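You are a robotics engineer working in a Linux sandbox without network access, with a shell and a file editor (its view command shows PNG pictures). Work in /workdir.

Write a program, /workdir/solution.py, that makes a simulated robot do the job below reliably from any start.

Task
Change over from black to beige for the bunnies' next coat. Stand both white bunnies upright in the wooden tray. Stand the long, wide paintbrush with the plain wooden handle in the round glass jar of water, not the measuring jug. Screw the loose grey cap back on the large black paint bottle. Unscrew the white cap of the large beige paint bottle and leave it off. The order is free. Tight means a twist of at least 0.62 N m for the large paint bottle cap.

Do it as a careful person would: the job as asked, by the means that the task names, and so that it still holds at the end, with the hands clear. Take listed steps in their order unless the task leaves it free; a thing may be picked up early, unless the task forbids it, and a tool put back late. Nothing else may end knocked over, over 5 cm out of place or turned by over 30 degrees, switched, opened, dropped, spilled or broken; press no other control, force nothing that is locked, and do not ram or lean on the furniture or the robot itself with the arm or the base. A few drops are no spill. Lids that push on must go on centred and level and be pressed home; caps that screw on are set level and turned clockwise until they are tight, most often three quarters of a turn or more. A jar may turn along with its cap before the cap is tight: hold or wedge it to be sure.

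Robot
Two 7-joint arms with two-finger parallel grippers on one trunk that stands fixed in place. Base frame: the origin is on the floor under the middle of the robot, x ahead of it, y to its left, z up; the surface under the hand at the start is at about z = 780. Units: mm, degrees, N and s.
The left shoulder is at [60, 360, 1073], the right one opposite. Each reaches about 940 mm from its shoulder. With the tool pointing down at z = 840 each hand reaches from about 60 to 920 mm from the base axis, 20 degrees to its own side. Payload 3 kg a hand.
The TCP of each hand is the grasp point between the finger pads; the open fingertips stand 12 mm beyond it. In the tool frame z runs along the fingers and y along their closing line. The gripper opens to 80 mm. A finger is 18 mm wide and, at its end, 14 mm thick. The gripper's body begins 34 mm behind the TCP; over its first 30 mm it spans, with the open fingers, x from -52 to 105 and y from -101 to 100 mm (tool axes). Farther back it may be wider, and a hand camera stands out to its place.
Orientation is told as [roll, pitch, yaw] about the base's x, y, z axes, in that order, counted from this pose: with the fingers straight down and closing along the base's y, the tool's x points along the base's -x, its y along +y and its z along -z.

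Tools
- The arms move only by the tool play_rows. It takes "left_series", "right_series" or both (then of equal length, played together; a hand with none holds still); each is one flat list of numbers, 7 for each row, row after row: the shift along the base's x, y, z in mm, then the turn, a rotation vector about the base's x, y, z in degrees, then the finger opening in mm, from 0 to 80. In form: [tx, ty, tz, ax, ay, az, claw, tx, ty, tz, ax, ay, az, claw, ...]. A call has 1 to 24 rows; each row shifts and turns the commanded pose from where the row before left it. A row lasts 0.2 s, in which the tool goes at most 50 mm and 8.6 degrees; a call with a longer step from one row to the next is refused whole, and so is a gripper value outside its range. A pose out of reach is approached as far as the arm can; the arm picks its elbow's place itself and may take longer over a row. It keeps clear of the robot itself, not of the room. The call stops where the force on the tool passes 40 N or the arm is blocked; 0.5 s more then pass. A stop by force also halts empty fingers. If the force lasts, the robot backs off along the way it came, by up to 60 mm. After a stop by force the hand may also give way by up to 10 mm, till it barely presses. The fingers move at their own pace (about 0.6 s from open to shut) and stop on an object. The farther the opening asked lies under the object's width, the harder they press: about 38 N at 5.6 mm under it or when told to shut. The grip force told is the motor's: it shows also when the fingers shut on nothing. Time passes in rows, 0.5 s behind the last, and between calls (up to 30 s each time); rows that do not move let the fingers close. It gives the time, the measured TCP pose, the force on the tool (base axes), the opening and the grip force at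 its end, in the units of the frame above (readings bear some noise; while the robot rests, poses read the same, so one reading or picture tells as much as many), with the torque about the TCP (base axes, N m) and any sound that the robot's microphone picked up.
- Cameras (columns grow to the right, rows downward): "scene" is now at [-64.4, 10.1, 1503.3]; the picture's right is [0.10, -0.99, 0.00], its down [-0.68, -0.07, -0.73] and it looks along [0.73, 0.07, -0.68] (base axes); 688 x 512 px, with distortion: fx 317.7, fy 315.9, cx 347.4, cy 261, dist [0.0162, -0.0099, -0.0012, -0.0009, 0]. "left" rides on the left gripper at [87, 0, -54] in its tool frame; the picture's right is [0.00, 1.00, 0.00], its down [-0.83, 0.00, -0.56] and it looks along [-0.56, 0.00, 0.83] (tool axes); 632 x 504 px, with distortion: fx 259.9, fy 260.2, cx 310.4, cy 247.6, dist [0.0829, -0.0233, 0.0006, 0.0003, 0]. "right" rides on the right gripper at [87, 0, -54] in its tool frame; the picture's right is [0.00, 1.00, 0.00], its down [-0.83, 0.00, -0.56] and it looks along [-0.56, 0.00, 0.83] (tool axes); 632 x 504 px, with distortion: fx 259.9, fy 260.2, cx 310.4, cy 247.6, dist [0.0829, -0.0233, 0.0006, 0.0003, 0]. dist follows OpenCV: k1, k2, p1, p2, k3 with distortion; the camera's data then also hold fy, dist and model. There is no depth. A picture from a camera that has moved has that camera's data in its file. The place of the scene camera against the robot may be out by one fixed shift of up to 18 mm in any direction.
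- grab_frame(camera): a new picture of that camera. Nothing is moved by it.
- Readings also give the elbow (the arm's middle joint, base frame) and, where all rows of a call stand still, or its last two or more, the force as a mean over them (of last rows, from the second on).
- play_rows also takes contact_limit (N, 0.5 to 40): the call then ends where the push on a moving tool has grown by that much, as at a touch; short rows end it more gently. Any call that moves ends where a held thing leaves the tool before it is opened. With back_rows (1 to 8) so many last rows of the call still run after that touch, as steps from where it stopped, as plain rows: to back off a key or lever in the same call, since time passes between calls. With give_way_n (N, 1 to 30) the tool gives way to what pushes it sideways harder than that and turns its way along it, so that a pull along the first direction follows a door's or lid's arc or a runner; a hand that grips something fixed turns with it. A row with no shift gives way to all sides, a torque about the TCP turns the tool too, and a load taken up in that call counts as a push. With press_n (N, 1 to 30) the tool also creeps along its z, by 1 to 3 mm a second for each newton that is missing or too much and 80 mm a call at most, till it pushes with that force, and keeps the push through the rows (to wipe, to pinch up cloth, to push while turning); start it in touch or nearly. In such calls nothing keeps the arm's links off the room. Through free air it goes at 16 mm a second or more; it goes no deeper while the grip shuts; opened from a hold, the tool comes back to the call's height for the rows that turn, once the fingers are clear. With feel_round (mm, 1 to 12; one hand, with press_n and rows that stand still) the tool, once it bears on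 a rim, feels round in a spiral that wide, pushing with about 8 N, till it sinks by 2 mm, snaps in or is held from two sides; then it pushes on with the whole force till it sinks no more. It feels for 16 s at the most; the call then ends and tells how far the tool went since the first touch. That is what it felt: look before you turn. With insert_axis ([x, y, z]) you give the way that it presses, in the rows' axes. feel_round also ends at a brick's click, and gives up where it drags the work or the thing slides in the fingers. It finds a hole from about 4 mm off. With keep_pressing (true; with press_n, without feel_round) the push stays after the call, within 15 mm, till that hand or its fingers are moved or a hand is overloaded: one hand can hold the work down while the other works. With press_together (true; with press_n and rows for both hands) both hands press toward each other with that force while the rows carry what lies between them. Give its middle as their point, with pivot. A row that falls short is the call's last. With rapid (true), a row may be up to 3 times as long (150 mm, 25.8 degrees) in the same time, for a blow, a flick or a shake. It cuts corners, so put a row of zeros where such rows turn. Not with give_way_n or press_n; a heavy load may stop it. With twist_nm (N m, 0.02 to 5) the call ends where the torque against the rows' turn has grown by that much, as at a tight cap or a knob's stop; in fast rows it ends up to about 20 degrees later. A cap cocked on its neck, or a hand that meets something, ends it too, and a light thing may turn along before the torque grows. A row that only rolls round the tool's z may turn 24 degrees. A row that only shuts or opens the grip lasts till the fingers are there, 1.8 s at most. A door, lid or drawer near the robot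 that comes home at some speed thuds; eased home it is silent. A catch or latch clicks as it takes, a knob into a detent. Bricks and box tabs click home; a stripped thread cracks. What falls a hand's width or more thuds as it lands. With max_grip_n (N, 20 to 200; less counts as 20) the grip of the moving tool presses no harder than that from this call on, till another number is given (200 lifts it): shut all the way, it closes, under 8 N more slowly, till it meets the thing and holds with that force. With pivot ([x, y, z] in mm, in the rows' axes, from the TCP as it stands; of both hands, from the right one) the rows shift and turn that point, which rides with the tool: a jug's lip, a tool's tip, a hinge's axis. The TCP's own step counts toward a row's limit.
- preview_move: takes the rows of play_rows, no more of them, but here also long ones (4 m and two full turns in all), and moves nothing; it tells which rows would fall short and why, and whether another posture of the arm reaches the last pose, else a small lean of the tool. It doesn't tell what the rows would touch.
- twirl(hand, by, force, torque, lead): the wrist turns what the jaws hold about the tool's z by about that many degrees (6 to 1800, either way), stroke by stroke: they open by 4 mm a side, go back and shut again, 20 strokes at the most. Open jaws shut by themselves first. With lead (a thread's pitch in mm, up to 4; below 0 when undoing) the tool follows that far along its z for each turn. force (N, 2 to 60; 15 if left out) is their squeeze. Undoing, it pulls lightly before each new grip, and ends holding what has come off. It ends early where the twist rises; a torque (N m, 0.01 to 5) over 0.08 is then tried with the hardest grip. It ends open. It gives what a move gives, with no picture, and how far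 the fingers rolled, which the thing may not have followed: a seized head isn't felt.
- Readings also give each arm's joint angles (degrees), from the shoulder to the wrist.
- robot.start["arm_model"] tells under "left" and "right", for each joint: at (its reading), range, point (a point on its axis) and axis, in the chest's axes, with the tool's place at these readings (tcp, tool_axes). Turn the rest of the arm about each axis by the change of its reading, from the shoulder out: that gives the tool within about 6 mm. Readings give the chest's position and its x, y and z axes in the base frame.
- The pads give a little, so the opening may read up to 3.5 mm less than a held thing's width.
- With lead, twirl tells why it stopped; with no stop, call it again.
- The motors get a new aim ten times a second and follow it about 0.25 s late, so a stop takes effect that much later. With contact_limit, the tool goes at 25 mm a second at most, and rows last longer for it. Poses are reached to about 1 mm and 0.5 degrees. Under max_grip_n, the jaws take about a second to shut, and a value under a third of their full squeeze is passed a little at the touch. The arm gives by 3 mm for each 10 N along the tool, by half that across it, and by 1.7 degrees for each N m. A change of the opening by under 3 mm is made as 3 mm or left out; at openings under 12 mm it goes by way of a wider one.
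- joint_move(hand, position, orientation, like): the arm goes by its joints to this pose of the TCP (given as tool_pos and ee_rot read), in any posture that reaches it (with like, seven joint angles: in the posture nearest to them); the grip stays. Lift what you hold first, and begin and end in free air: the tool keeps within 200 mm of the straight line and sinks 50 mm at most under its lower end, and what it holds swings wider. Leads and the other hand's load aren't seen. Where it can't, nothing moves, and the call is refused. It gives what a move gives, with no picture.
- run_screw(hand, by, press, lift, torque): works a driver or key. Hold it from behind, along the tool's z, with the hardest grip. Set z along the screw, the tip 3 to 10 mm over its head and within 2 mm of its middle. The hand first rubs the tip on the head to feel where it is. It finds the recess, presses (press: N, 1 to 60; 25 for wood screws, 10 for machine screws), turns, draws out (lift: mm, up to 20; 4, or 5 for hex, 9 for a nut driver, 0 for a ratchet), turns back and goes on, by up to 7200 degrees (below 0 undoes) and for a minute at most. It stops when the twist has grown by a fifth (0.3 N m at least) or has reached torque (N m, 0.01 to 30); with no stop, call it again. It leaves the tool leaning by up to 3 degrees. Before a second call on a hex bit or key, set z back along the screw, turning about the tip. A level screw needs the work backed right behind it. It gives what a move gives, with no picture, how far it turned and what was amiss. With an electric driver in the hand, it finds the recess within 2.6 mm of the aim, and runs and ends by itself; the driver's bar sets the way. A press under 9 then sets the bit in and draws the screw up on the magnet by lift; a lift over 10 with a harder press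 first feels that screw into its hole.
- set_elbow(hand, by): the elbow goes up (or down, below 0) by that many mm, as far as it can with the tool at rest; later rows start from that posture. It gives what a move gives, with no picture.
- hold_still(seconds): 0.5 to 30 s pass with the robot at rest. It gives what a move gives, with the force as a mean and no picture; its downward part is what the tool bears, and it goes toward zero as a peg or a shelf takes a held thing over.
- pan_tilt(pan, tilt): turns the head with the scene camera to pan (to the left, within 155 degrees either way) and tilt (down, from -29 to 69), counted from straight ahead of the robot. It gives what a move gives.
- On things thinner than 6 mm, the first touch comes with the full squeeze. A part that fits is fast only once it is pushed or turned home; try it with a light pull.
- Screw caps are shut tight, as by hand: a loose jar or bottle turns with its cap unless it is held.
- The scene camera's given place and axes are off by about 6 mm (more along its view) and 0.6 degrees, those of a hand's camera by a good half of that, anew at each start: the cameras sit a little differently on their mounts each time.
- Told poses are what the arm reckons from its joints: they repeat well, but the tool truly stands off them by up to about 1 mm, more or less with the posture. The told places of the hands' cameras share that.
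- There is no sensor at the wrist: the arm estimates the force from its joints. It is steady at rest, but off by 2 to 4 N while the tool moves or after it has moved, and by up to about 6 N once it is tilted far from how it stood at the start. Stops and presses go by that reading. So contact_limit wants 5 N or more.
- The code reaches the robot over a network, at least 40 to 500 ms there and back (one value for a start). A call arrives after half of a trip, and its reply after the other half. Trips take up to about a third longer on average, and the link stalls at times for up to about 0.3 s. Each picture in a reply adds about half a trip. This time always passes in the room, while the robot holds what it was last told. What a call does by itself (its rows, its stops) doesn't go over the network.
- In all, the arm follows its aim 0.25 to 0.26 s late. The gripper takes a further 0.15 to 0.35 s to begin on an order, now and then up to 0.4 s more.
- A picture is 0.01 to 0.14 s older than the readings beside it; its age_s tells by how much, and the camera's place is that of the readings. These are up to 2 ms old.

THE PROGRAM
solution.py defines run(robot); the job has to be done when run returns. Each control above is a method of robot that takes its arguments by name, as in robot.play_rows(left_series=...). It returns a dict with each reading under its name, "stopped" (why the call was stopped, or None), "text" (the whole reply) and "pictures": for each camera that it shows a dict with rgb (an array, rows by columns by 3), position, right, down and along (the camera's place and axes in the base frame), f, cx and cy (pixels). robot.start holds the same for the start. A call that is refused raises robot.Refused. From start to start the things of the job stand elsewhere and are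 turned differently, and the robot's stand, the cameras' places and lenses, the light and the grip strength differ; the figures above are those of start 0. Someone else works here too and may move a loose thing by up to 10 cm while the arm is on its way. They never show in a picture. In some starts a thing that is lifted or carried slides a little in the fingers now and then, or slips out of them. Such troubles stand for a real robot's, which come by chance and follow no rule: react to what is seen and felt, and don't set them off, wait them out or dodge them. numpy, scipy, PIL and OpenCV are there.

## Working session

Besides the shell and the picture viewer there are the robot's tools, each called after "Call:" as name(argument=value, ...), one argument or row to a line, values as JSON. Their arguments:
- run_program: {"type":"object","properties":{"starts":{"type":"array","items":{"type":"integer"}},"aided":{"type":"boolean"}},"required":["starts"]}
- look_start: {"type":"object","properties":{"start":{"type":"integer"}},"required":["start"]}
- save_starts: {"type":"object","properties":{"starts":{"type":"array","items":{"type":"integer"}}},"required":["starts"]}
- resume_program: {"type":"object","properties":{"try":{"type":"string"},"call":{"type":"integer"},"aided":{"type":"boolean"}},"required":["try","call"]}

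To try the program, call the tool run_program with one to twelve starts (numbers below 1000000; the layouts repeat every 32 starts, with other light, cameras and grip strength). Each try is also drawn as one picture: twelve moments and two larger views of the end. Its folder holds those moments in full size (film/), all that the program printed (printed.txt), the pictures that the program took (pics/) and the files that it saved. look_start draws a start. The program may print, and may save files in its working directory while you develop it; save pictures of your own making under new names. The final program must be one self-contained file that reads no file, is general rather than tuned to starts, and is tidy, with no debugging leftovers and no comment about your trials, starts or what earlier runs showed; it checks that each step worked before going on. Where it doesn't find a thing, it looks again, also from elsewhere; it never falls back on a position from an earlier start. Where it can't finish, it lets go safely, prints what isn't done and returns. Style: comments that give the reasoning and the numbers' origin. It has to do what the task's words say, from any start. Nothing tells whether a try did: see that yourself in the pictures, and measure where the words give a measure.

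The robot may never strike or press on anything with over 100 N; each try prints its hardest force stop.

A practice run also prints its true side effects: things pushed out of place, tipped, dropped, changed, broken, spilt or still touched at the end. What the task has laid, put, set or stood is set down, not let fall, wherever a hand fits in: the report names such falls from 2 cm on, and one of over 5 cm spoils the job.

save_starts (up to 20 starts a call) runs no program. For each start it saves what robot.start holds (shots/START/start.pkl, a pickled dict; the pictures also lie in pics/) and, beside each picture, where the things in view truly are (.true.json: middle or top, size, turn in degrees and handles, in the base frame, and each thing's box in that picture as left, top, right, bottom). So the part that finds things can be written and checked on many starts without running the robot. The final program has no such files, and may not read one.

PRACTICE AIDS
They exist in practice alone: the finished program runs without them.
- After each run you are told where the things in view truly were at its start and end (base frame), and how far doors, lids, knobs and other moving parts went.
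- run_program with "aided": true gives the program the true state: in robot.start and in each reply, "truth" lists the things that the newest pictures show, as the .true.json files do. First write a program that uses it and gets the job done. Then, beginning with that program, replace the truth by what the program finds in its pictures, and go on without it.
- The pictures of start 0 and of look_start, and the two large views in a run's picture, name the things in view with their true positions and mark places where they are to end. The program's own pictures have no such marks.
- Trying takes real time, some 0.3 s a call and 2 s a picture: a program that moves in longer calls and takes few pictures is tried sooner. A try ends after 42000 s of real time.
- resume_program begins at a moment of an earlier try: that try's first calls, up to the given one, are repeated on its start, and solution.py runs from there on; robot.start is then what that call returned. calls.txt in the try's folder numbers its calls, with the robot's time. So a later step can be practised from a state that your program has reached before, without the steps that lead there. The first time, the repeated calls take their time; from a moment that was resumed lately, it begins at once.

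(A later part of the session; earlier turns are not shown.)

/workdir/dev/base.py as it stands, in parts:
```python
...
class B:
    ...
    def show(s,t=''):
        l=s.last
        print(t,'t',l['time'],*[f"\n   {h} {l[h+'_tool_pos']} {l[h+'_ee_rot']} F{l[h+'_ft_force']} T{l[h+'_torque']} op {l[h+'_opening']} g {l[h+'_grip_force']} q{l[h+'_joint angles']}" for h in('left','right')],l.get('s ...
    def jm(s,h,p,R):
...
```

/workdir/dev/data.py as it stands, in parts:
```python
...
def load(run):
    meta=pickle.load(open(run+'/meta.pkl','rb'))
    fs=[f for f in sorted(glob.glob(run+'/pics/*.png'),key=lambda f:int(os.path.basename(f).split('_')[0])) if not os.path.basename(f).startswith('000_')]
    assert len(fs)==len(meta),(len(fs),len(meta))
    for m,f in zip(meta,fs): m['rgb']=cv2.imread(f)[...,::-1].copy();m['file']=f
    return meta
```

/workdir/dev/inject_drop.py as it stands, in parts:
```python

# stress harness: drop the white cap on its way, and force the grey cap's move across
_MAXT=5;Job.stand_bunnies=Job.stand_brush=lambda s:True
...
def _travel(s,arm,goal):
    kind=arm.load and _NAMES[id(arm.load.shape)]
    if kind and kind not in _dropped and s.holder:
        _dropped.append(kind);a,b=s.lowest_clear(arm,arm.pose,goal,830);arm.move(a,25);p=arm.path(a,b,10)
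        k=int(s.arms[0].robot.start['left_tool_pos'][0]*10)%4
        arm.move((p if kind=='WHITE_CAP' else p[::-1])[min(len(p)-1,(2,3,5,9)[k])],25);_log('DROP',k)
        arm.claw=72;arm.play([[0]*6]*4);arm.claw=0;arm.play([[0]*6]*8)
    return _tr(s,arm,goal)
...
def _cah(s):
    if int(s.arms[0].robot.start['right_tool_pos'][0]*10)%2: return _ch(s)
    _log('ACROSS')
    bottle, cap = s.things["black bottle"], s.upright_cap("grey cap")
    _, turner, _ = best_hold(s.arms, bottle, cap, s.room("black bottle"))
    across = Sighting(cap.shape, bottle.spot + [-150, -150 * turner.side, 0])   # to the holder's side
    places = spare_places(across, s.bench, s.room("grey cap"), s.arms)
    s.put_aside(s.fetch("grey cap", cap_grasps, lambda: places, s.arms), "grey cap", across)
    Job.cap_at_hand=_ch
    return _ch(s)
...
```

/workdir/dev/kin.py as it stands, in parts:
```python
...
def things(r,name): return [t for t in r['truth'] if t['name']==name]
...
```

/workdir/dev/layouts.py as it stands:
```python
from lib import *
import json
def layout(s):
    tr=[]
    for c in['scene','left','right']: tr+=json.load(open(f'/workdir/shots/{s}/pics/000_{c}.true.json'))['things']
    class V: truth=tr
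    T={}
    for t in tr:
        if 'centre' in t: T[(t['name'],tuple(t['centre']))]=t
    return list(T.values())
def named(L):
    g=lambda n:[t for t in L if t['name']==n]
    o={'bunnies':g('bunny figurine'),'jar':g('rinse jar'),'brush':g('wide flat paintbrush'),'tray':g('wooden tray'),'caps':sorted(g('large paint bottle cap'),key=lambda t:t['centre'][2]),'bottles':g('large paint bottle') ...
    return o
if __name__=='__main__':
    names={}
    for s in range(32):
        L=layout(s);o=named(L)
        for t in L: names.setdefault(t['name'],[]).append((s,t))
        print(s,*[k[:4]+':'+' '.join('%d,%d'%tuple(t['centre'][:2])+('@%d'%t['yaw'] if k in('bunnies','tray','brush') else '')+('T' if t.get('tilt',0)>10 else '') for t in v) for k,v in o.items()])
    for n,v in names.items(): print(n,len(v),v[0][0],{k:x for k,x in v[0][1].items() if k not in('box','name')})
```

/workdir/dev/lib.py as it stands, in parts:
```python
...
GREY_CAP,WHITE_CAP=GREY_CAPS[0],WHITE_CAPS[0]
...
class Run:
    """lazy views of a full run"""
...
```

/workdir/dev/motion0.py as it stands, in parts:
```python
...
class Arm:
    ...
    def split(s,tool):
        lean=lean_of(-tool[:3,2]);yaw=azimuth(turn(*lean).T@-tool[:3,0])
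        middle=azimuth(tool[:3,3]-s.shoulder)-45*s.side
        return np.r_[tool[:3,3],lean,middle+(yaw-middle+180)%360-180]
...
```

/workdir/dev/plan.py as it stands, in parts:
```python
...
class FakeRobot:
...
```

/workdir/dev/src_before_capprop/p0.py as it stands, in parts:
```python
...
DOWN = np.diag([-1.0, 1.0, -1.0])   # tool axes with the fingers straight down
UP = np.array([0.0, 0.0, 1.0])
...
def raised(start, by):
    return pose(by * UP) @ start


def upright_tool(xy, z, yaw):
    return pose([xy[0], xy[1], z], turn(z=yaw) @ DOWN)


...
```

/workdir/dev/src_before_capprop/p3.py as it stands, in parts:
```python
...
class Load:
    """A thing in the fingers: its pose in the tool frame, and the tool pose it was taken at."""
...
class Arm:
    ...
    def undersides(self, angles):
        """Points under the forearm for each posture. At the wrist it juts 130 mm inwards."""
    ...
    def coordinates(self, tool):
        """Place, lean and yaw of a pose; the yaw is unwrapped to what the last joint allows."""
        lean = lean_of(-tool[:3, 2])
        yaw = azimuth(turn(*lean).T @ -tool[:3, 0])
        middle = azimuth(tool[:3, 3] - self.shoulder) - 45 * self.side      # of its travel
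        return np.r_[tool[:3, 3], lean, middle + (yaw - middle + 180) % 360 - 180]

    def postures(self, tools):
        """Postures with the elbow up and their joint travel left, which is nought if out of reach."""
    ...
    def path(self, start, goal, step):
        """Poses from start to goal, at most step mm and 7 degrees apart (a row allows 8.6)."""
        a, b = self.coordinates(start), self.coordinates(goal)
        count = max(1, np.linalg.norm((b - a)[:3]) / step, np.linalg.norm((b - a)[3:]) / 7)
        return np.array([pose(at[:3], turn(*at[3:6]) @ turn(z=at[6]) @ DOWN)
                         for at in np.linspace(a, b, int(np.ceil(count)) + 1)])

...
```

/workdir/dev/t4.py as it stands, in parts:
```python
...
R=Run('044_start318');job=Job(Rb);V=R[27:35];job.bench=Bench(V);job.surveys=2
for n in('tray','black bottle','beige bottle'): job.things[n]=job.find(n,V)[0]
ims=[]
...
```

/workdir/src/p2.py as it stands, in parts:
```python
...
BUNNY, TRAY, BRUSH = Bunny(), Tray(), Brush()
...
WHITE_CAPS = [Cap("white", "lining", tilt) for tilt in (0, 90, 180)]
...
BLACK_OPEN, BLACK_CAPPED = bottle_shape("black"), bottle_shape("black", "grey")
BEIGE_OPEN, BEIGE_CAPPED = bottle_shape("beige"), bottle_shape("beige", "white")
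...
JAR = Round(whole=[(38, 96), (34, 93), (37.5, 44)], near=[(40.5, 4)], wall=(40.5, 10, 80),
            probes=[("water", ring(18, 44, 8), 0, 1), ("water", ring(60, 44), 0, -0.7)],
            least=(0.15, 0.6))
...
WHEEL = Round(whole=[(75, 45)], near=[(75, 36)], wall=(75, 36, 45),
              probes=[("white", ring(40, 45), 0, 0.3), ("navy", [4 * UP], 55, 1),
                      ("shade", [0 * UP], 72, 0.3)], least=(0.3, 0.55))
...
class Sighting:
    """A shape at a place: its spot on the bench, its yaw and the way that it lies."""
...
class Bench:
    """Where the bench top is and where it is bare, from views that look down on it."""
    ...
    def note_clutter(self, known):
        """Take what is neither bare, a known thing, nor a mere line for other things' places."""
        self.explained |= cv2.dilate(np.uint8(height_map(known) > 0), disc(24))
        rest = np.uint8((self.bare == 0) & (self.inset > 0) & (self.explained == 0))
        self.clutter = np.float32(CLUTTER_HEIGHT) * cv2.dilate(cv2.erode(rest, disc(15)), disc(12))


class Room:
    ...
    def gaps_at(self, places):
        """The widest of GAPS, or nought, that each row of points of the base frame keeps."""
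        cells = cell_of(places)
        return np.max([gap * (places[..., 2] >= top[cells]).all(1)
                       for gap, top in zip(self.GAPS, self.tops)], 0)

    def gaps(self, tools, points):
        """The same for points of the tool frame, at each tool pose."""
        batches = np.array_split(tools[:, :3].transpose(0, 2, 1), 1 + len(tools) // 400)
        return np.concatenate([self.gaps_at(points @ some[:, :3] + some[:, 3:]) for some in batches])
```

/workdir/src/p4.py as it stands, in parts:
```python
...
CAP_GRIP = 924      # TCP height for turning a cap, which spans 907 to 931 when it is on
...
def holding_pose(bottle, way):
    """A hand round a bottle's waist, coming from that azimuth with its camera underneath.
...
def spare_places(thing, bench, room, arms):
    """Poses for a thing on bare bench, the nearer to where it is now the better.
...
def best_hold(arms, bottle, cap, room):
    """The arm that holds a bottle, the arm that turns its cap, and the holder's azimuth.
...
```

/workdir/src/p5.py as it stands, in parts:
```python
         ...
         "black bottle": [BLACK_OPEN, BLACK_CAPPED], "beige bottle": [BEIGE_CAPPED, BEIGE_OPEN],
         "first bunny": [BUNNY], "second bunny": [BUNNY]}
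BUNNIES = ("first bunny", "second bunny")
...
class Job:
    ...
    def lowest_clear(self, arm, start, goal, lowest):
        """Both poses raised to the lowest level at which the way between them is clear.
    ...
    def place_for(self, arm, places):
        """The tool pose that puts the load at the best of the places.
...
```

```bash
cd /workdir && cat dev/plan2.py | head -60; echo ------; cat dev/moved.py | head -60; echo -----; sed -n 376,454p src/p2.py; ls shots | tr '\n' ' '; cat dev/ed.py dev/brief.sh dev/sum.sh; nproc; free -g
```

```text
from plan import *
def clear(W,C,n):
    others=height_map([v for m,v in W.items() if m!=n]+[C])
    me=np.uint8(height_map([W[n]])>0)
    return not (cv2.dilate(me,disc(15))&(others>0)).any() and W[n].spot[0]>W['black'].spot[0]-300-(0 if n!='black' else 999)
def job(s,rng=None):
    arms,W,C=world(s);out=[];k=W['black'].spot-[577,-98,0];B=FB(k);B.front=k[0]+220
    if 'tray' not in W: W['tray']=Sighting(TRAY,W['black'].spot+[-200,450,0],90)
    if rng:
        for n in rng.permutation(list(W))[:3]:
            old=W[n]
            for _ in range(20):
                W[n]=Sighting(old.shape,old.spot+rng.uniform(30,100)*heading(rng.uniform(0,360)),old.yaw+rng.uniform(-20,20),old.rest)
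                if clear(W,C,n): break
            else: W[n]=old
    holder=[]
    room=lambda *ex:Room(height_map([v for n,v in W.items() if n not in ex]+[C]+holder))
    def fetch(n,G,P,A):
        for _ in range(4):
            R=room(n);rk=ranked_grasps(A,W[n],G(W[n]),R);Q=P();m,arm,g=best_grasp(rk,Q,R);direct=m>-40
            if not direct:
                Q2=spare_places(W[n],B,R,A);o=best_grasp(rk,Q2,R);direct=m>o[0]-15
                if not direct: (m,arm,g),Q=o,Q2
            if arm is None: out.append(n+' NONE');return
            p=best_place(arm,Q,g,R)[1]@np.linalg.inv(g.pose);sh=W[n].shape
            out.append('%s %.0f%s%s'%(n,m,arm.name[0],'' if direct else '*'))
            rest=int(np.argmax([w[2,:3]@p[2,:3] for w in sh.rests]));f=p@np.linalg.inv(sh.rests[rest]);W[n]=Sighting(sh,[*f[:2,3],780],azimuth(f[:,0]),rest)
            if direct: return
        out.append(n+' NONE4')
    for n in('b0','b1'): fetch(n,bunny_grasps,lambda:[] if W[n].rest else tray_places(W['tray'],[v for m,v in W.items() if m in('b0','b1') and m!=n]),arms)
    for n in('black','beige'):
        try: h,t,way=best_hold(arms,W[n],W['cap'] if n=='black' else None,room(n))
        except Trouble: out.append(n+' NONE');W.pop('cap',0);continue
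        tool=holding_pose(W[n],way);out.append('%s %d g%d m%d'%(n,way,room(n).gaps(tool[None],hand_points(80))[0],h.postures(tool[None])[1][0]))
        class H: balls=[(*p,8) for p in apply(tool,hand_points(48))]+[(*p,60) for p in h.chain.links(h.postures(tool[None])[0])[0][:-1]]
        holder.append(H)
        if n=='black':
            fetch('cap',cap_grasps,lambda:[(pose(W[n].spot+220*UP,turn(z=y)),0) for y in range(0,360,30)],[t]);W.pop('cap')
        else:
            cap=Sighting(WHITE_CAP,W[n].spot+130*UP);R=room();m,tl=best_place(t,spare_places(cap,B,R,arms),Grasp(np.linalg.inv(cap.pose)@upright_tool(cap.spot,CAP_GRIP,0),72,51,0),R)
            out.append('wcap %.0f'%m if m>-999 else 'wcap NONE');W['wcap']=Sighting(WHITE_CAP,[*tl[:2,3],780])
        holder.clear()
    fetch('brush',brush_grasps,lambda:jar_places(W['jar']),arms)
    return out,W
if __name__=='__main__':
    for s in range(int(sys.argv[1]),int(sys.argv[2])):
        print(s,' | '.join(job(s%32,np.random.default_rng(s) if s>=32 else None)[0]),flush=True)
------
import glob,re,sys
for d in sorted(glob.glob('/workdir/runs/0[23]*')):
    try: L=open(d+'/log.txt').read().split('\n')
    except Exception: continue
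    last={}
    for i,l in enumerate(L):
        m=re.search(r'inspect (.*?) \w+\((\S+) (\S+)',l)
        if m:
            p=(float(m[2]),float(m[3]));k=m[1]
            if k in last and any('still %s False'%k in x for x in L[max(0,i-16):i]):
                print(d[-12:],k,last[k],'->',p)
            last[k]=p
-----
# ------------------------------------------------------------------ the bench

CELL, CORNER, CELLS = 3.0, np.array([100.0, -900.0]), (300, 630)    # the map's grid
CLUTTER_HEIGHT = 38     # that of the paint cups, which stand nearest to the work


def cell_of(points):
    """Map indices of points, as a pair of arrays."""
    index = np.round((np.asarray(points)[..., :2] - CORNER) / CELL).astype(int)
    return tuple(np.moveaxis(np.clip(index, 0, np.subtract(CELLS, 1)), -1, 0))


def disc(radius):
    return cv2.getStructuringElement(cv2.MORPH_ELLIPSE, (2 * round(radius / CELL) + 1,) * 2)


def height_map(things):
    """Heights above the bench of things that are given as balls."""
    heights = np.zeros(CELLS, np.float32)
    balls = [ball for thing in things for ball in thing.balls]
    for x, y, z, radius in sorted(balls, key=lambda ball: ball[2] + ball[3]):
        row, column = np.round(([x, y] - CORNER) / CELL * 16).astype(int).tolist()
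        cv2.circle(heights, (column, row), round(radius / CELL * 16), z + radius - TABLE, -1, shift=4)
    return heights


class Bench:
    """Where the bench top is and where it is bare, from views that look down on it."""

    def __init__(self, views):
        points = np.c_[CORNER + CELL * grid(*map(range, CELLS)), np.full(np.prod(CELLS), TABLE)]
        # One view of bare bench settles it: in the others something tall may be in the way.
        self.bare = np.max([sample(view.bare, view.pixels(points).reshape(*CELLS, 2))
                            for view in views], 0)
        closed = cv2.morphologyEx(cv2.erode(self.bare, disc(6)), cv2.MORPH_DILATE, disc(6))
        _, labels, stats, _ = cv2.connectedComponentsWithStats(closed)
        largest = np.uint8(labels == 1 + stats[1:, cv2.CC_STAT_AREA].argmax())
        top = cv2.fillConvexPoly(0 * largest, cv2.convexHull(cv2.findNonZero(largest)), 1)
        self.inset = cv2.distanceTransform(top, cv2.DIST_L2, 5) * CELL      # from the edge
        self.front = CORNER[0] + CELL * top.any(1).argmax()
        self.explained, self.clutter = np.zeros(CELLS, np.uint8), np.zeros(CELLS, np.float32)

    def spots(self, pitch, around=None, reach=0):
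        """Grid points on the bench that an arm may reach, all of them or those near a place."""
        if around is None:
            spots = CORNER + grid(*(np.arange(0, CELL * n, pitch) for n in CELLS))
        else:
            steps = np.arange(-reach, reach + 1, pitch)
            spots = around[:2] + grid(steps, steps)
        from_shoulder = np.linalg.norm(np.abs(spots) - [60, 360], axis=1)
        return spots[(spots[:, 0] > self.front) & (from_shoulder < 880)]

    def note_clutter(self, known):
        """Take what is neither bare, a known thing, nor a mere line for other things' places."""
        self.explained |= cv2.dilate(np.uint8(height_map(known) > 0), disc(24))
        rest = np.uint8((self.bare == 0) & (self.inset > 0) & (self.explained == 0))
        self.clutter = np.float32(CLUTTER_HEIGHT) * cv2.dilate(cv2.erode(rest, disc(15)), disc(12))


class Room:
    """Tells how far a hand stays from what stands on the bench."""
    GAPS = (3, 6, 9, 12, 18, 24)

    def __init__(self, heights):
        grown = [cv2.dilate(heights, disc(gap)) for gap in self.GAPS]
        # Fingertips have to go almost down to the bench or to the tray's floor.
        self.tops = [TABLE + high + np.where(high > Tray.FLOOR + 1, gap, 1)
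                     for gap, high in zip(self.GAPS, grown)]

    def gaps_at(self, places):
        """The widest of GAPS, or nought, that each row of points of the base frame keeps."""
        cells = cell_of(places)
        return np.max([gap * (places[..., 2] >= top[cells]).all(1)
                       for gap, top in zip(self.GAPS, self.tops)], 0)

    def gaps(self, tools, points):
        """The same for points of the tool frame, at each tool pose."""
        batches = np.array_split(tools[:, :3].transpose(0, 2, 1), 1 + len(tools) // 400)
        return np.concatenate([self.gaps_at(points @ some[:, :3] + some[:, 3:]) for some in batches])
0 1 10 11 12 13 14 15 16 17 18 19 2 20 21 22 23 24 25 26 27 28 29 3 30 31 4 5 6 7 8 9 def sub(f,a,b):
    f='/workdir/'+f;s=open(f).read();assert s.count(a)==1,(f,s.count(a),a);open(f,'w').write(s.replace(a,b))
#!/bin/sh
# brief.sh run from to
awk -v a=$2 -v b=$3 '$1>=a && $1<=b' runs/$1/log.txt | grep -v "  at .* \(970\|1060\) \|  find\|inspect tray\|twist" | sed -e 's/ q .*//' -e 's/; the commanded.*//' -e 's/figurine //' -e 's/wide flat paint//' -e 's/the force on the tool changed.*/contact/' -e 's/  */ /g' | cut -c1-170
#!/bin/sh
# short summary of runs
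for d in "$@"; do echo "== $d $(tail -2 $d/printed.txt | tr '\n' ' ')"; grep -E "SLID|TROUBLE|still .* False|wet False|  goal|grasp -([2-9][0-9]|inf)|sank|leant|hardest" $d/log.txt | sed -e 's/ q .*//' -e 's/; the commanded.*//' | cut -c1-200; grep "twist -1.5" $d/log.txt | awk '{printf "%s ", $6} END {print ""}'; done
2
               total        used        free      shared  buff/cache   available
Mem:               3           0           3           0           0           3
Swap:              0           0           0
```

```bash
cd /workdir && grep -l "TROUBLE" runs/0[34]*/log.txt | wc -l; ls runs/0[34]*/log.txt | wc -l; grep -H -B1 "fell short" runs/0[34]*/log.txt | grep goal | grep -v TROUBLE | cut -c1-190; echo; grep -h "held BEIGE" runs/0[34]*/log.txt | sed -E 's/.*err \S+ \S+ (\S+) q.*/\1/' | sort -n | uniq -c | tr '\n' ';'
```

```text
48
79
runs/043_start306/log.txt- 486.3   goal 316 336 970 0 -0 0 14 is 307 336 949 0 0 -0 22 joints 56 43 20 75 -15 64 55
runs/047_start328/log.txt- 910.5   goal 332 -181 1118 0 -0 0 -6 is 332 -180 1108 0 -0 0 -5 joints 65 9 -1 102 -0 70 58
runs/047_start328/log.txt- 941.5   goal 332 -182 1118 0 -0 0 -5 is 332 -181 1107 0 -0 0 -5 joints 62 9 1 102 -0 70 58

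      1 -112.5;      1 -105.0;     22 -82.5;      6 -75.0;      1 -60.0;      2 -52.5;      1 -45.0;      4 67.5;      3 75.0;     12 82.5;
```

```bash
cd /workdir && cat dev/plan.py | head -50; grep -H "held BEIGE" runs/0[234]*/log.txt | grep -E " -(60|52.5|45|105|112.5)(\.0)? q" | cut -c1-170
```

```text
from lib import *
from layouts import layout,named
class FakeRobot:
    def __init__(s,st): s.start=st
def world(s):
    L=layout(s);o=named(L);st=pickle.load(open(f'/workdir/shots/{s}/start.pkl','rb'))
    arms=[Arm(FakeRobot(st),h) for h in('left','right')]
    at=lambda t:[*t['centre'][:2],780]
    br=o['brush'][0];k=np.array(at(br))-[535,-306,780]
    W={'brush':Sighting(BRUSH,at(br),br['yaw']),'jar':Sighting(JAR,at(o['jar'][0])),'cap':Sighting(GREY_CAP,k+[420,-200,780]),'black':Sighting(BLACK_OPEN,k+[577,-98,780])}
    W['beige']=Sighting(BEIGE_CAPPED,at(max(o['bottles'],key=lambda t:np.linalg.norm(at(t)-W['black'].spot))))
    for i,b in enumerate(o['bunnies']): W['b%d'%i]=Sighting(BUNNY,at(b),b['yaw']+5,1 if b['tilt']>10 else 0)
    if o['tray']: W['tray']=Sighting(TRAY,at(o['tray'][0]),o['tray'][0]['yaw'])
    elif s in TR: W['tray']=Sighting(TRAY,[*TR[s][:2],780],TR[s][2])
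    class C: balls=[(*(k+[x,y,780+38-r]),r) for x,y,r in[(625,-320,36),(645,-245,36),(663,-168,36),(600,445,75)]]
    return arms,W,C
TR={}
for r in RUNS:
    t=[t for p in pickle.load(open(r+'/meta.pkl','rb')) for t in p['truth'] if t['name']=='wooden tray' and 'centre' in t][0];TR[int(r.split('start')[1])]=[*t['centre'][:2],t['yaw']]
class FB(Bench):
    def __init__(s,k):
        top=np.zeros(CELLS,np.uint8);a=cell_of(k+[230,-700,0]);b=cell_of(k+[850,800,0]);top[a[0]:b[0],a[1]:b[1]]=1;s.bare=top;s.inset=cv2.distanceTransform(top,cv2.DIST_L2,5)*CELL
if __name__=='__main__':
  for s in (map(int,sys.argv[1:]) if sys.argv[1:] else range(32)):
    arms,W,C=world(s);t0=time.time();out=[];B=FB(W['black'].spot-[577,-98,0])
    room=lambda *ex:Room(height_map([v for n,v in W.items() if n not in ex]+[C]))
    def desc(arm,tool,op,R): return '%s g%d m%d'%(arm.name[0],R.gaps(tool[None],hand_points(op))[0],arm.postures(tool[None])[1][0])
    tray=W.get('tray') or Sighting(TRAY,W['black'].spot+[-200,450,0],90)
    for n in('b0','b1'):
        R=room(n);P=spare_places(W[n],B,R) if W[n].rest else tray_places(tray,[v for m,v in W.items() if m in('b0','b1') and m!=n])
        m,arm,g=best_grasp(arms,W[n],bunny_grasps(W[n]),P,R)
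        if arm is None: out.append(n+' NONE');continue
        _,tool=best_place(arm,P,np.linalg.inv(g.pose),g.opening,R)
        p=tool@np.linalg.inv(g.pose)
        if W[n].rest: print(arm.coordinates(W[n].pose@g.pose),arm.coordinates(tool),lean_of(p[:3,2]),p[:3,3])
        out.append('%s %.0f %s'%(n,m,arm.name[0]))
        W[n]=Sighting(BUNNY,p[:3,3],azimuth(p[:3,0]))
    for n in('black','beige'):
        R=room(n,*(['cap'] if n=='beige' else []));h,t,way=best_hold(arms,W[n],W['cap'] if n=='black' else None,R);tool=holding_pose(W[n],way)
        out.append('%s %d %s'%(n,way,desc(h,tool,80,R)))
    R=room('brush','cap');P=jar_places(W['jar']);m,arm,g=best_grasp(arms,W['brush'],brush_grasps(0),P,R)
    out.append('br %.0f reach %d'%(m,130-g.pose[0,3]))
    if m<-25: out.append('relay %.0f'%best_grasp(arms,W['brush'],brush_grasps(0),spare_places(W['brush'],B,R),R)[0])
    print(s,'T' if 'tray' in W else '-',' | '.join(out),'%.0fs'%(time.time()-t0))
runs/020_start40/log.txt: 456.7 held BEIGE_CAPPED(332 -182 780 y0 r0 c0.95 e0.97) err 0.5 -1.0 -52.5 q 8 14 -4 147 53 82 -164 ik 6 14 -1 147 53 81 -164
runs/020_start53/log.txt: 450.8 held BEIGE_CAPPED(516 26 780 y0 r0 c0.85 e0.75) err 0.0 0.8 -112.5 q 40 22 -7 133 137 52 -160 ik 22 23 11 132 135 47 -165
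runs/021_start35/log.txt: 471.9 held BEIGE_CAPPED(449 28 780 y0 r0 c0.81 e0.81) err -0.2 -0.2 -105.0 q 56 19 -20 141 134 58 -159 ik 29 18 7 140 132 52 -164
runs/021_start53/log.txt: 892.5 held BEIGE_CAPPED(516 26 780 y0 r0 c0.84 e0.77) err 0.5 0.0 -112.5 q 40 22 -7 133 137 52 -160 ik 22 23 11 132 135 48 -165
runs/024_start122/log.txt: 508.3 held BEIGE_CAPPED(259 -122 780 y0 r0 c0.72 e0.77) err 0.8 -0.5 -60.0 q 30 6 -13 162 73 74 -167 ik 32 6 -15 162 73 75 -167
runs/027_start131/log.txt: 472.7 held BEIGE_CAPPED(448 29 780 y0 r0 c0.90 e0.73) err -0.5 0.8 -105.0 q 42 18 -6 141 134 55 -162 ik 29 18 7 140 133 52 -164
runs/031_start168/log.txt: 478.9 held BEIGE_CAPPED(332 -181 780 y0 r0 c0.92 e0.96) err 0.5 -0.2 -52.5 q 8 14 -4 147 54 82 -164 ik 6 14 -2 147 53 81 -164
runs/031_start200/log.txt: 643.5 held BEIGE_CAPPED(332 -181 780 y0 r0 c0.89 e0.96) err 0.2 0.2 -52.5 q 8 14 -4 147 54 81 -164 ik 6 14 -1 147 53 81 -164
runs/043_start309/log.txt: 687.3 held BEIGE_CAPPED(516 26 780 y0 r0 c0.84 e0.77) err 0.2 -0.5 -112.5 q 41 22 -8 133 137 52 -159 ik 22 23 11 132 135 47 -164
runs/043_start314/log.txt: 969.0 held BEIGE_CAPPED(258 -121 780 y0 r0 c0.70 e0.92) err 0.2 0.0 -60.0 q 31 6 -14 162 74 75 -167 ik 32 6 -15 162 74 75 -167
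runs/045_start323/log.txt: 688.4 held BEIGE_CAPPED(448 29 780 y0 r0 c0.93 e0.79) err -1.0 0.2 -105.0 q 52 18 -16 141 134 58 -160 ik 29 18 7 140 132 53 -164
runs/047_start328/log.txt: 814.1 held BEIGE_CAPPED(332 -182 780 y0 r0 c0.87 e0.87) err -0.2 -0.8 -45.0 q 9 16 -2 143 48 84 -164 ik 5 16 1 143 47 83 -164
```

View /workdir/runs/046_start328/film/09_869s.png

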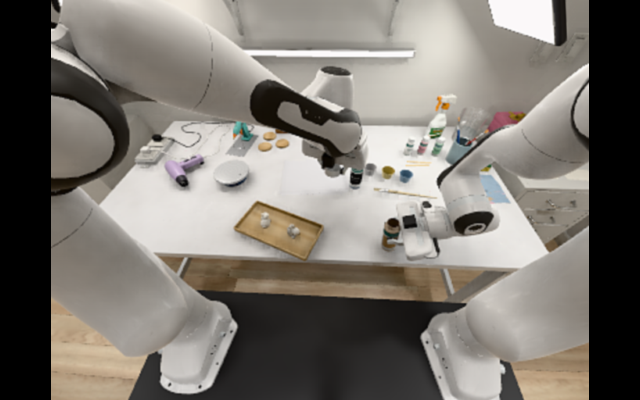

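```bash
cd /workdir && cat > dev/u1.py <<'E'
from plan import *
R=Run('047_start328')
st=pickle.load(open('/workdir/shots/8/start.pkl','rb'))
job=Job(FakeRobot(st))
V=R[0:8]
job.bench=Bench(V);job.surveys=1
S_=Sighting
job.things={'tray':S_(TRAY,[384,193,780],68),'jar':S_(JAR,[409,-366,780]),'brush':S_(BRUSH,[585,-306,780],82),'wheel':S_(WHEEL,[650,445,780]),'black bottle':S_(BLACK_CAPPED,[628,-98,780]),'beige bottle':S_(BEIGE_OPEN,[332,-181,780]),'grey cap':S_(GREY_CAP,[470,-200,780]),'first bunny':S_(BUNNY,[572,118,780]),'second bunny':S_(BUNNY,[600,54,780])}
job.bench.note_clutter(job.things.values())
for n in('grey cap',*BUNNIES): job.things.pop(n)
def put(arm,tool,opening,q=None):
    r=dict(arm.readings);r[arm.name+'_tool_pos']=tool[:3,3];r[arm.name+'_ee_rot']=Rotation.from_matrix(tool[:3,:3]@DOWN).as_euler('xyz',degrees=True);r[arm.name+'_opening']=opening
    r[arm.name+'_joint angles']=arm.postures(tool[None])[0][0] if q is None else q;arm.readings=r
b=job.things['beige bottle'];L,Rr=job.arms
print(best_hold(job.arms,b,None,job.room('beige bottle'))[2])
for way in(-45,-52.5,-60,-82.5):
    put(Rr,holding_pose(b,way),47);job.holder=Rr
    on=upright_tool(b.spot,CAP_GRIP,way+39);put(L,raised(on,14),51)
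    cap=Sighting(WHITE_CAPS[0],b.spot+144*UP);L.load=Load(cap.shape,cap.pose,L.pose,51,72);put(L,raised(on,45),51)
    tool=job.place_for(L,spare_places(cap,job.bench,job.room(),job.arms))
    e=job.lowest_clear(L,L.pose,raised(tool,32),830)
    print(way,L.coordinates(tool),e[1][2,3])
    room=job.room()
    for lv in(900,970,1000,1050,1110):
        ends=[raised(x,max(0,lv-x[2,3])) for x in(L.pose,raised(tool,32))];p=L.path(*ends,15)
        print('  ',lv,room.gaps(p,L.points),room.gaps_at(L.undersides(L.postures(p)[0])))
E
cd dev && python3 u1.py
```

```text
-45.0
-45 [350. -25. 794.   0.  -0.   0. -96.] 1118.0
   900 [ 0  0  6 12  9  6 12 24 24 24 24 24 24 24] [24 24 24 24 24 24 24 24 24 24 24 24 24 24]
   970 [ 0  0  6 18 24 24 24 24 24 24 24 24 24 24] [24 24 24 24 24 24 24 24 24 24 24 24 24 24]
   1000 [ 0  0  6 18 24 24 24 24 24 24 24 24 24 24] [24 24 24 24 24 24 24 24 24 24 24 24 24 24]
   1050 [ 0  0  6 18 24 24 24 24 24 24 24 24 24 24] [24 24 24 24 24 24 24 24 24 24 24 24 24 24]
   1110 [ 0  0  6 18 24 24 24 24 24 24 24 24 24 24] [24 24 24 24 24 24 24 24 24 24 24 24 24 24]
-52.5 [ 350.   -25.   794.     0.    -0.     0.  -133.5] 1118.0
   900 [ 0  0  6 12 12 12  9  9 12 24 24 24 24 24 24 24 24 24 24] [24 24 24 24 24 24 24 24 24 24 24 24 24 24 24 24 24 24 24]
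   970 [ 0  0  9 12 18 24 24 24 24 24 24 24 24 24 24 24 24 24 24] [24 24 24 24 24 24 24 24 24 24 24 24 24 24 24 24 24 24 24]
   1000 [ 0  0  9 18 24 24 24 24 24 24 24 24 24 24 24 24 24 24 24] [24 24 24 24 24 24 24 24 24 24 24 24 24 24 24 24 24 24 24]
   1050 [ 0  0  9 18 24 24 24 24 24 24 24 24 24 24 24 24 24 24 24] [24 24 24 24 24 24 24 24 24 24 24 24 24 24 24 24 24 24 24]
   1110 [ 0  0  9 18 24 24 24 24 24 24 24 24 24 24 24 24 24 24 24] [24 24 24 24 24 24 24 24 24 24 24 24 24 24 24 24 24 24 24]
-60 [350. -25. 794.   0.  -0.   0.  39.] 1118.0
   900 [ 0  3  3 12  9  3  0 12 12 24 24 24 24] [24 24 24 24 24 24 24 24 24 24 24 24 24]
   970 [ 0  6 12 12 24 24 24 24 24 24 24 24] [24 24 24 24 24 24 24 24 24 24 24 24]
   1000 [ 0  6 18 24 24 24 24 24 24 24 24 24] [24 24 24 24 24 24 24 24 24 24 24 24]
   1050 [ 0  6 18 24 24 24 24 24 24 24 24 24] [24 24 24 24 24 24 24 24 24 24 24 24]
   1110 [ 0  6 18 24 24 24 24 24 24 24 24 24] [24 24 24 24 24 24 24 24 24 24 24 24]
-82.5 [ 350.   -25.   794.     0.    -0.     0.  -103.5] 1118.0
   900 [ 6  6 12 12  9 12 24 24 24 24 24 24 24] [24 24 24 24 24 24 24 24 24 24 24 24 24]
   970 [ 6 12 18 24 24 24 24 24 24 24 24 24] [24 24 24 24 24 24 24 24 24 24 24 24]
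   1000 [12 24 24 24 24 24 24 24 24 24 24 24] [24 24 24 24 24 24 24 24 24 24 24 24]
   1050 [12 24 24 24 24 24 24 24 24 24 24 24] [24 24 24 24 24 24 24 24 24 24 24 24]
   1110 [12 24 24 24 24 24 24 24 24 24 24 24] [24 24 24 24 24 24 24 24 24 24 24 24]
```

```bash
cd /workdir && python3 - <<'E'
for r in ('046_start326','047_start326','046_start332'):
    L=[l.split() for l in open(f'runs/{r}/calls.txt')]
    t=0;out=[]
    for l in L:
        d=float(l[1])-t;t=float(l[1])
        out.append({'play_rows':'%.1f'%d,'grab_frame':'P','joint_move':'J'}[l[3]]+(' '.join(l[4:])))
        if int(l[0])%25==0: out.append('\n[%s %s]'%(l[0],l[1]))
    s=' '.join(out).split('\n');print(r);print('\n'.join(s[2:]))
E
grep -h "stop" runs/0[234]*/log.txt | sed -E 's/.*\| //; s/row [0-9]+ \((left|right) hand\)//' | cut -c1-90 | sed -E 's/[0-9]+/N/g' | sort | uniq -c | sort -rn | head
```

```text
046_start326
[50 125.1] 3.2 1.5 P 2.2 4.4 1.8 2.0 1.7 2.0 1.2 2.4 J J 1.4 2.0 3.8 1.2 J 4.9 P 3.8 1.8 2.0 2.4 3.6 
[75 178.4] 1.5 4.4 J J 1.5 P 2.2 4.3 1.8 2.0 1.6 2.0 1.1 2.0 J J 1.3 2.9 P 2.7 P 2.7 J P 5.0 
[100 224.7] P 2.6 P 2.7 P 5.9 J P 2.7 P 2.7 P 4.8 3.9 J J P 2.6 P 2.7 P 4.8 P 2.7 P 
[125 267.4] 2.7 P 4.4 J 4.8 1.3 6.7 P 3.5 1.7 4.0 J J P 3.3 P 4.6 3.7 5.4 P 3.4 1.8 2.0 2.6 2.6 
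[150 329.7] 3.0 3.8 4.8 1.8 2.2 1.0 1.8 5.3 1.8 3.4 1.0 1.8 5.3 1.8 3.4 1.0 1.7 5.4 1.6 3.4 1.0 1.8 5.3 1.8 3.4 
[175 398.3] 1.0 1.8 5.0 1.6 3.0 1.1 1.8 0.8 0.7 0.8 0.8 0.8 2.6 2.0 1.2 4.0 1.4 1.7 2.0 1.9 4.7 1.4 4.0 J J 
[200 446.7] P 2.7 P 2.6 P 4.0 3.8 J P 2.7 J P 2.6 J P 4.1 J 4.6 6.6 P 3.4 2.0 4.6 J P 
[225 497.9] 3.3 J P 4.4 1.8 1.1 1.0 1.8 5.4 1.8 3.3 1.0 1.6 2.6 1.8 3.4 0.9 1.8 2.4 1.8 3.4 0.9 1.8 2.4 1.8 
[250 550.7] 3.4 0.9 1.8 2.4 1.6 3.4 0.9 1.8 2.5 1.6 3.4 0.9 1.8 2.5 2.4 2.1 1.6 2.8 7.9 5.2 1.8 2.0 1.6 2.0 1.4 
[275 610.4] 3.9 1.4 1.8 2.0 1.8 4.6 1.4 3.8 P 2.7 J P 2.6 J P 3.9 J 2.4 P 2.7 P 2.6 P 4.6 P 
[300 657.2] 2.6 P 2.7 P 3.0 1.8 J 5.6 P 3.5 1.8 2.0 1.6 3.6 P 3.2 3.6 5.4 2.7 2.0 2.0 1.8 1.9 1.5 3.4 
[325 714.4] J 1.7 2.5 J J P 2.7 P 2.7 P 3.4 J 2.8 P 2.7 P 2.7 J P 4.9 P 2.7 P 2.6 P 
[350 752.8] 5.7 J P 2.7 P 2.6 P 4.7 3.8 J J P 2.7 P 2.7 P 4.0 3.9 1.1 J P 2.6 J P 2.7 
[375 799.2] J P 3.9 J 1.3 1.2 1.4
047_start326
[50 119.6] J 1.2 P 2.2 4.3 1.8 2.0 1.6 2.0 1.2 2.3 J J 1.4 2.0 3.8 J 4.8 P 3.9 1.8 2.0 2.4 3.6 1.5 
[75 170.9] 4.3 J J 1.5 P 2.2 4.4 1.8 2.0 1.7 2.0 1.2 2.0 J J 1.4 2.8 P 2.7 P 2.6 J P 5.0 P 
[100 215.9] 2.6 P 2.7 P 5.6 J P 2.6 P 2.7 P 4.5 3.8 J J P 2.7 P 2.7 P 4.7 P 2.7 P 2.6 
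[125 260.4] P 4.3 J 4.8 1.2 6.7 P 3.6 2.2 3.8 J J P 3.3 P 4.4 3.7 5.4 P 3.6 1.8 1.9 2.7 2.6 2.5 
[150 322.9] 3.7 5.6 1.8 2.2 1.0 2.3 5.4 1.7 3.4 1.0 1.6 5.4 1.6 3.3 1.0 1.6 5.4 1.5 3.4 1.0 1.6 5.4 1.6 3.3 1.0 
[175 389.7] 1.8 5.4 1.6 3.0 1.0 1.7 0.8 0.8 0.8 0.8 2.6 2.0 1.2 4.0 1.4 1.8 1.9 1.9 4.7 1.4 3.9 1.2 J J P 
[200 437.7] 2.7 P 2.7 P 4.0 3.8 J P 2.6 J P 2.7 J P 4.1 J 4.6 6.7 P 3.7 2.0 4.4 J P 3.5 
[225 492.6] J P 4.4 1.8 1.3 0.9 1.8 5.4 1.8 3.3 1.0 1.8 2.5 1.8 3.3 1.0 1.8 2.4 1.8 3.4 0.9 1.8 2.4 1.8 3.3 
[250 545.6] 1.0 1.8 2.4 2.0 3.4 1.2 0.9 1.8 2.4 1.6 3.4 0.9 1.8 2.4 2.4 2.1 1.7 2.0 7.9 3.4 1.8 2.0 1.6 2.0 1.4 
[275 600.9] 3.2 1.4 1.7 2.0 1.8 4.6 1.4 3.9 P 2.6 P 2.6 J P 4.0 J J 2.4 P 2.7 P 2.7 P 4.6 P 
[300 646.8] 2.7 P 2.7 P 3.1 1.8 J 5.5 P 1.9 4.8 P 2.7 P 2.7 P 4.8 P 2.7 P 2.7 P 2.6 1.4 5.5 
[325 696.5] P 3.5 2.0 2.0 2.3 3.8 P 3.2 3.8 5.3 2.8 1.8 2.0 1.8 2.0 3.0 J 1.8 2.4 J J P 2.6 P 2.7 
[350 749.3] P 3.5 J 2.8 P 2.7 P 2.6 J P 5.3 P 2.7 P 2.7 P 5.9 J P 2.7 P 2.6 P 5.0 3.8 
[375 796.6] J J P 2.7 P 2.7 P 4.1 3.8 J P 2.7 J P 2.7 J P 3.9 J 1.3 1.2 1.4
046_start332
[50 120.3] 7.4 2.0 5.2 P 4.5 1.9 2.2 2.6 4.0 1.7 3.0 1.4 P 2.5 5.0 1.9 2.2 2.0 2.2 1.6 2.3 J J 1.6 6.5 
[75 187.1] 4.0 J J 5.4 P 4.1 2.1 2.2 2.2 2.8 1.9 5.4 J 2.7 P 2.5 4.3 2.0 2.1 2.0 2.2 1.6 2.4 1.5 3.2 
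[100 248.4] P 3.0 P 3.0 P 5.0 P 2.9 P 3.0 P 6.9 P 3.0 P 2.9 P 4.8 3.4 J P 3.0 P 3.0 P 
[125 297.1] 5.1 P 3.0 P 2.9 P 4.6 J 5.0 J 6.9 P 3.7 2.0 3.2 J P 3.6 P 5.2 5.7 1.9 1.4 J 5.6 
[150 364.8] P 3.6 2.0 2.2 2.1 5.6 5.5 5.6 5.6 2.0 2.0 2.2 1.8 3.7 1.4 J 2.4 2.0 2.2 2.0 5.0 1.5 1.4 1.4 2.4 
[175 432.2] P 3.2 P 2.8 P 3.5 P 3.5 2.4 P 3.1 P 2.6 P 3.6 P 3.5 28.0 J J P 2.9 P 3.0 P 
[200 500.1] 5.1 P 2.9 P 2.9 P 12.0 J 5.6 J 6.9 P 3.9 2.0 3.2 J J P 3.6 P 4.7 5.6 1.0 5.7 P 
[225 572.7] 3.7 1.3 2.2 2.8 4.8 3.2 3.8 4.4 1.9 2.4 1.2 2.0 5.5 2.2 3.6 1.4 1.1 2.0 5.6 2.6 3.6 1.3 1.2 1.8 5.6 
[250 643.9] 1.9 3.6 1.2 1.9 5.6 1.8 3.6 1.1 2.0 5.4 1.7 3.0 1.2 2.0 0.9 1.0 1.0 1.0 0.9 1.1 1.0 0.9 2.6 2.2 1.4 
[275 693.9] 3.4 1.6 2.0 2.1 2.0 5.6 1.6 3.4 J J P 2.9 P 3.0 P 4.1 J P 3.0 P 2.9 P 2.2 3.4 1.4 
[300 744.4] 1.5 J J J 1.6 6.9 P 3.9 2.0 4.4 J P 3.6 P 4.7 2.0 1.4 1.1 2.3 5.6 2.0 3.5 1.2 2.0 2.6 
[325 803.0] 1.7 3.6 1.2 2.0 2.5 1.8 3.6 1.2 1.9 2.6 2.0 3.6 1.1 2.0 2.8 1.9 3.6 1.2 2.0 2.6 1.9 3.6 1.2 1.9 2.6 
[350 859.1] 2.6 2.4 1.7 3.8 8.0 5.3 1.9 2.2 2.0 2.2 1.6 4.9 1.6 2.0 2.2 2.0 4.8 1.5 3.8 1.4 J J 1.4 P 2.9 
[375 924.9] P 2.9 P 6.2 1.6 J P 3.0 P 3.0 J P 4.5 J J P 3.0 P 3.0 P 18.7 2.0 5.7 P 3.9 
[400 990.5] 2.0 2.2 1.6 3.7 P 3.5 3.9 5.6 2.8 2.0 2.1 2.0 2.2 3.2 2.0 3.4 P 3.0 P 2.9 J P 3.1 3.0 P 
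[425 1047.5] 3.0 P 3.0 P 5.5 P 3.0 P 2.9 P 33.9 P 2.9 P 3.0 P 33.1 3.5 J J P 2.9 P 3.0 P 
[450 1153.4] 4.1 J P 3.0 P 2.9 P 1.9 1.6 4.4 J J 1.6
    516 stopped in : the force on the tool changed by as much as was asked; the commanded pose now
    476 stops so far: N, the hardest at N N
     92 stopped in : the torque grew by the amount asked; the commanded pose is now the measured o
     37 stopped in : the held thing left the tool; the commanded pose is now the measured one
     35 stopped in : it sank and bears again, or is held from two sides; the commanded pose is now
     19 stops so far: N, the hardest at N N stopped in : the force on the tool changed by as much
     10 stops so far: N stopped in : the force on the tool changed by as much as was asked; the co
      6 heard: thud stopped in : the held thing left the tool; the commanded pose is now the measu
      5  N.N TROUBLE the left hand did not get to its goal: stopped in : the force on the tool c
      4 stops so far: N, the hardest at N N stopped in : the force on the tool passed its limit a
```

```bash
cd /workdir && for f in runs/0[234]*/log.txt; do n=$(grep -n -m1 -E "stops so far|passed its limit" $f | cut -d: -f1); if [ -n "$n" ]; then echo "== $f"; sed -n "$((n-2)),$((n+1))p" $f | sed -e 's/ q .*//' | cut -c1-210; fi; done
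```

```text
== runs/024_start92/log.txt
 197.0   find second bunny v19+1 BUNNY(708 56 780 y86 r0 c0.71 e0.85) err -0.8 -0.2
 197.0 still second bunny True
 201.4    stop left 707.5 44.1 811.5 29.0 -9.1 0.0 -106.6 | stops so far: 1 stopped in row 14 (left hand): the arm was blocked (forearm on something outside); the commanded pose is now the measured one
 201.4 TROUBLE the left hand did not get to its goal: stopped in row 14 (left hand): the arm was blocked (forearm on something outside); the commanded pose is now the measured one
== runs/030_start136/log.txt
 119.6 still second bunny True
 125.6       TRUE bunny figurine 569 116 814 yaw -177.0 tilt 15
 125.6    stop left 574.5 116.7 817.6 -14.9 -1.9 0.0 -81.5 | stops so far: 1, the hardest at 63 N stopped in row 2 (left hand): the force on the tool passed its limit at 63 N (the readings are from after the st
 125.6   grip left 43.2 F 45.1 T -0.07
== runs/038_start184/log.txt
 426.6       TRUE bunny figurine 535 231 815 yaw -36.0 tilt 4
 426.6       TRUE wooden tray 480 263 791 yaw -76.0 tilt 0
 426.6    stop left 522.8 237.7 817.3 11.7 -9.5 0.0 -38.7 | stops so far: 1, the hardest at 40 N stopped in row 1 (left hand): the force on the tool passed its limit at 40 N (the readings are from after the sto
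 426.6   grip left 25.5 F 40.6 T -0.06
== runs/039_start190/log.txt
 654.6   at right 428 2 836 37 -3 0 84
 659.3       TRUE bunny figurine 430 8 818 yaw -11.0 tilt 22
 659.3    stop right 428.5 2.0 805.2 37.2 -3.2 0.0 83.8 | stops so far: 1 stopped in row 21 (right hand): the arm was blocked; the commanded pose is now the measured one
 659.3 lowered 0.3 -0.1 1.3
== runs/039_start193/log.txt
 190.7    stop left 369.1 299.9 833.0 0.1 24.8 -0.0 -180.2 | stopped in row 13 (left hand): the force on the tool changed by as much as was asked; the commanded pose now lies on the row's line, as far along as 
 195.1       TRUE bunny figurine 391 307 799 yaw 137.0 tilt 99
 195.1    stop left 399.7 310.7 834.3 0.5 25.4 -0.0 -179.9 | stops so far: 1, the hardest at 42 N stopped in row 19 (left hand): the force on the tool passed its limit at 42 N (the readings are from after the s
 197.2 dragged first bunny 123 39 -0
== runs/041_start301/log.txt
 428.9       TRUE bunny figurine 634 305 818 yaw -151.0 tilt 103
 432.5       TRUE bunny figurine 631 294 819 yaw -63.0 tilt 101
 432.5    stop left 648.1 298.0 824.6 8.2 -22.7 0.0 20.2 | stops so far: 1 stopped in row 16 (left hand): the arm was blocked (forearm on something outside); the commanded pose is now the measured one
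 432.5   goal 648 299 823 9 -23 0 22 is 648 298 825 8 -23 0 20 joints 42 33 -29 130 27 1 13
```

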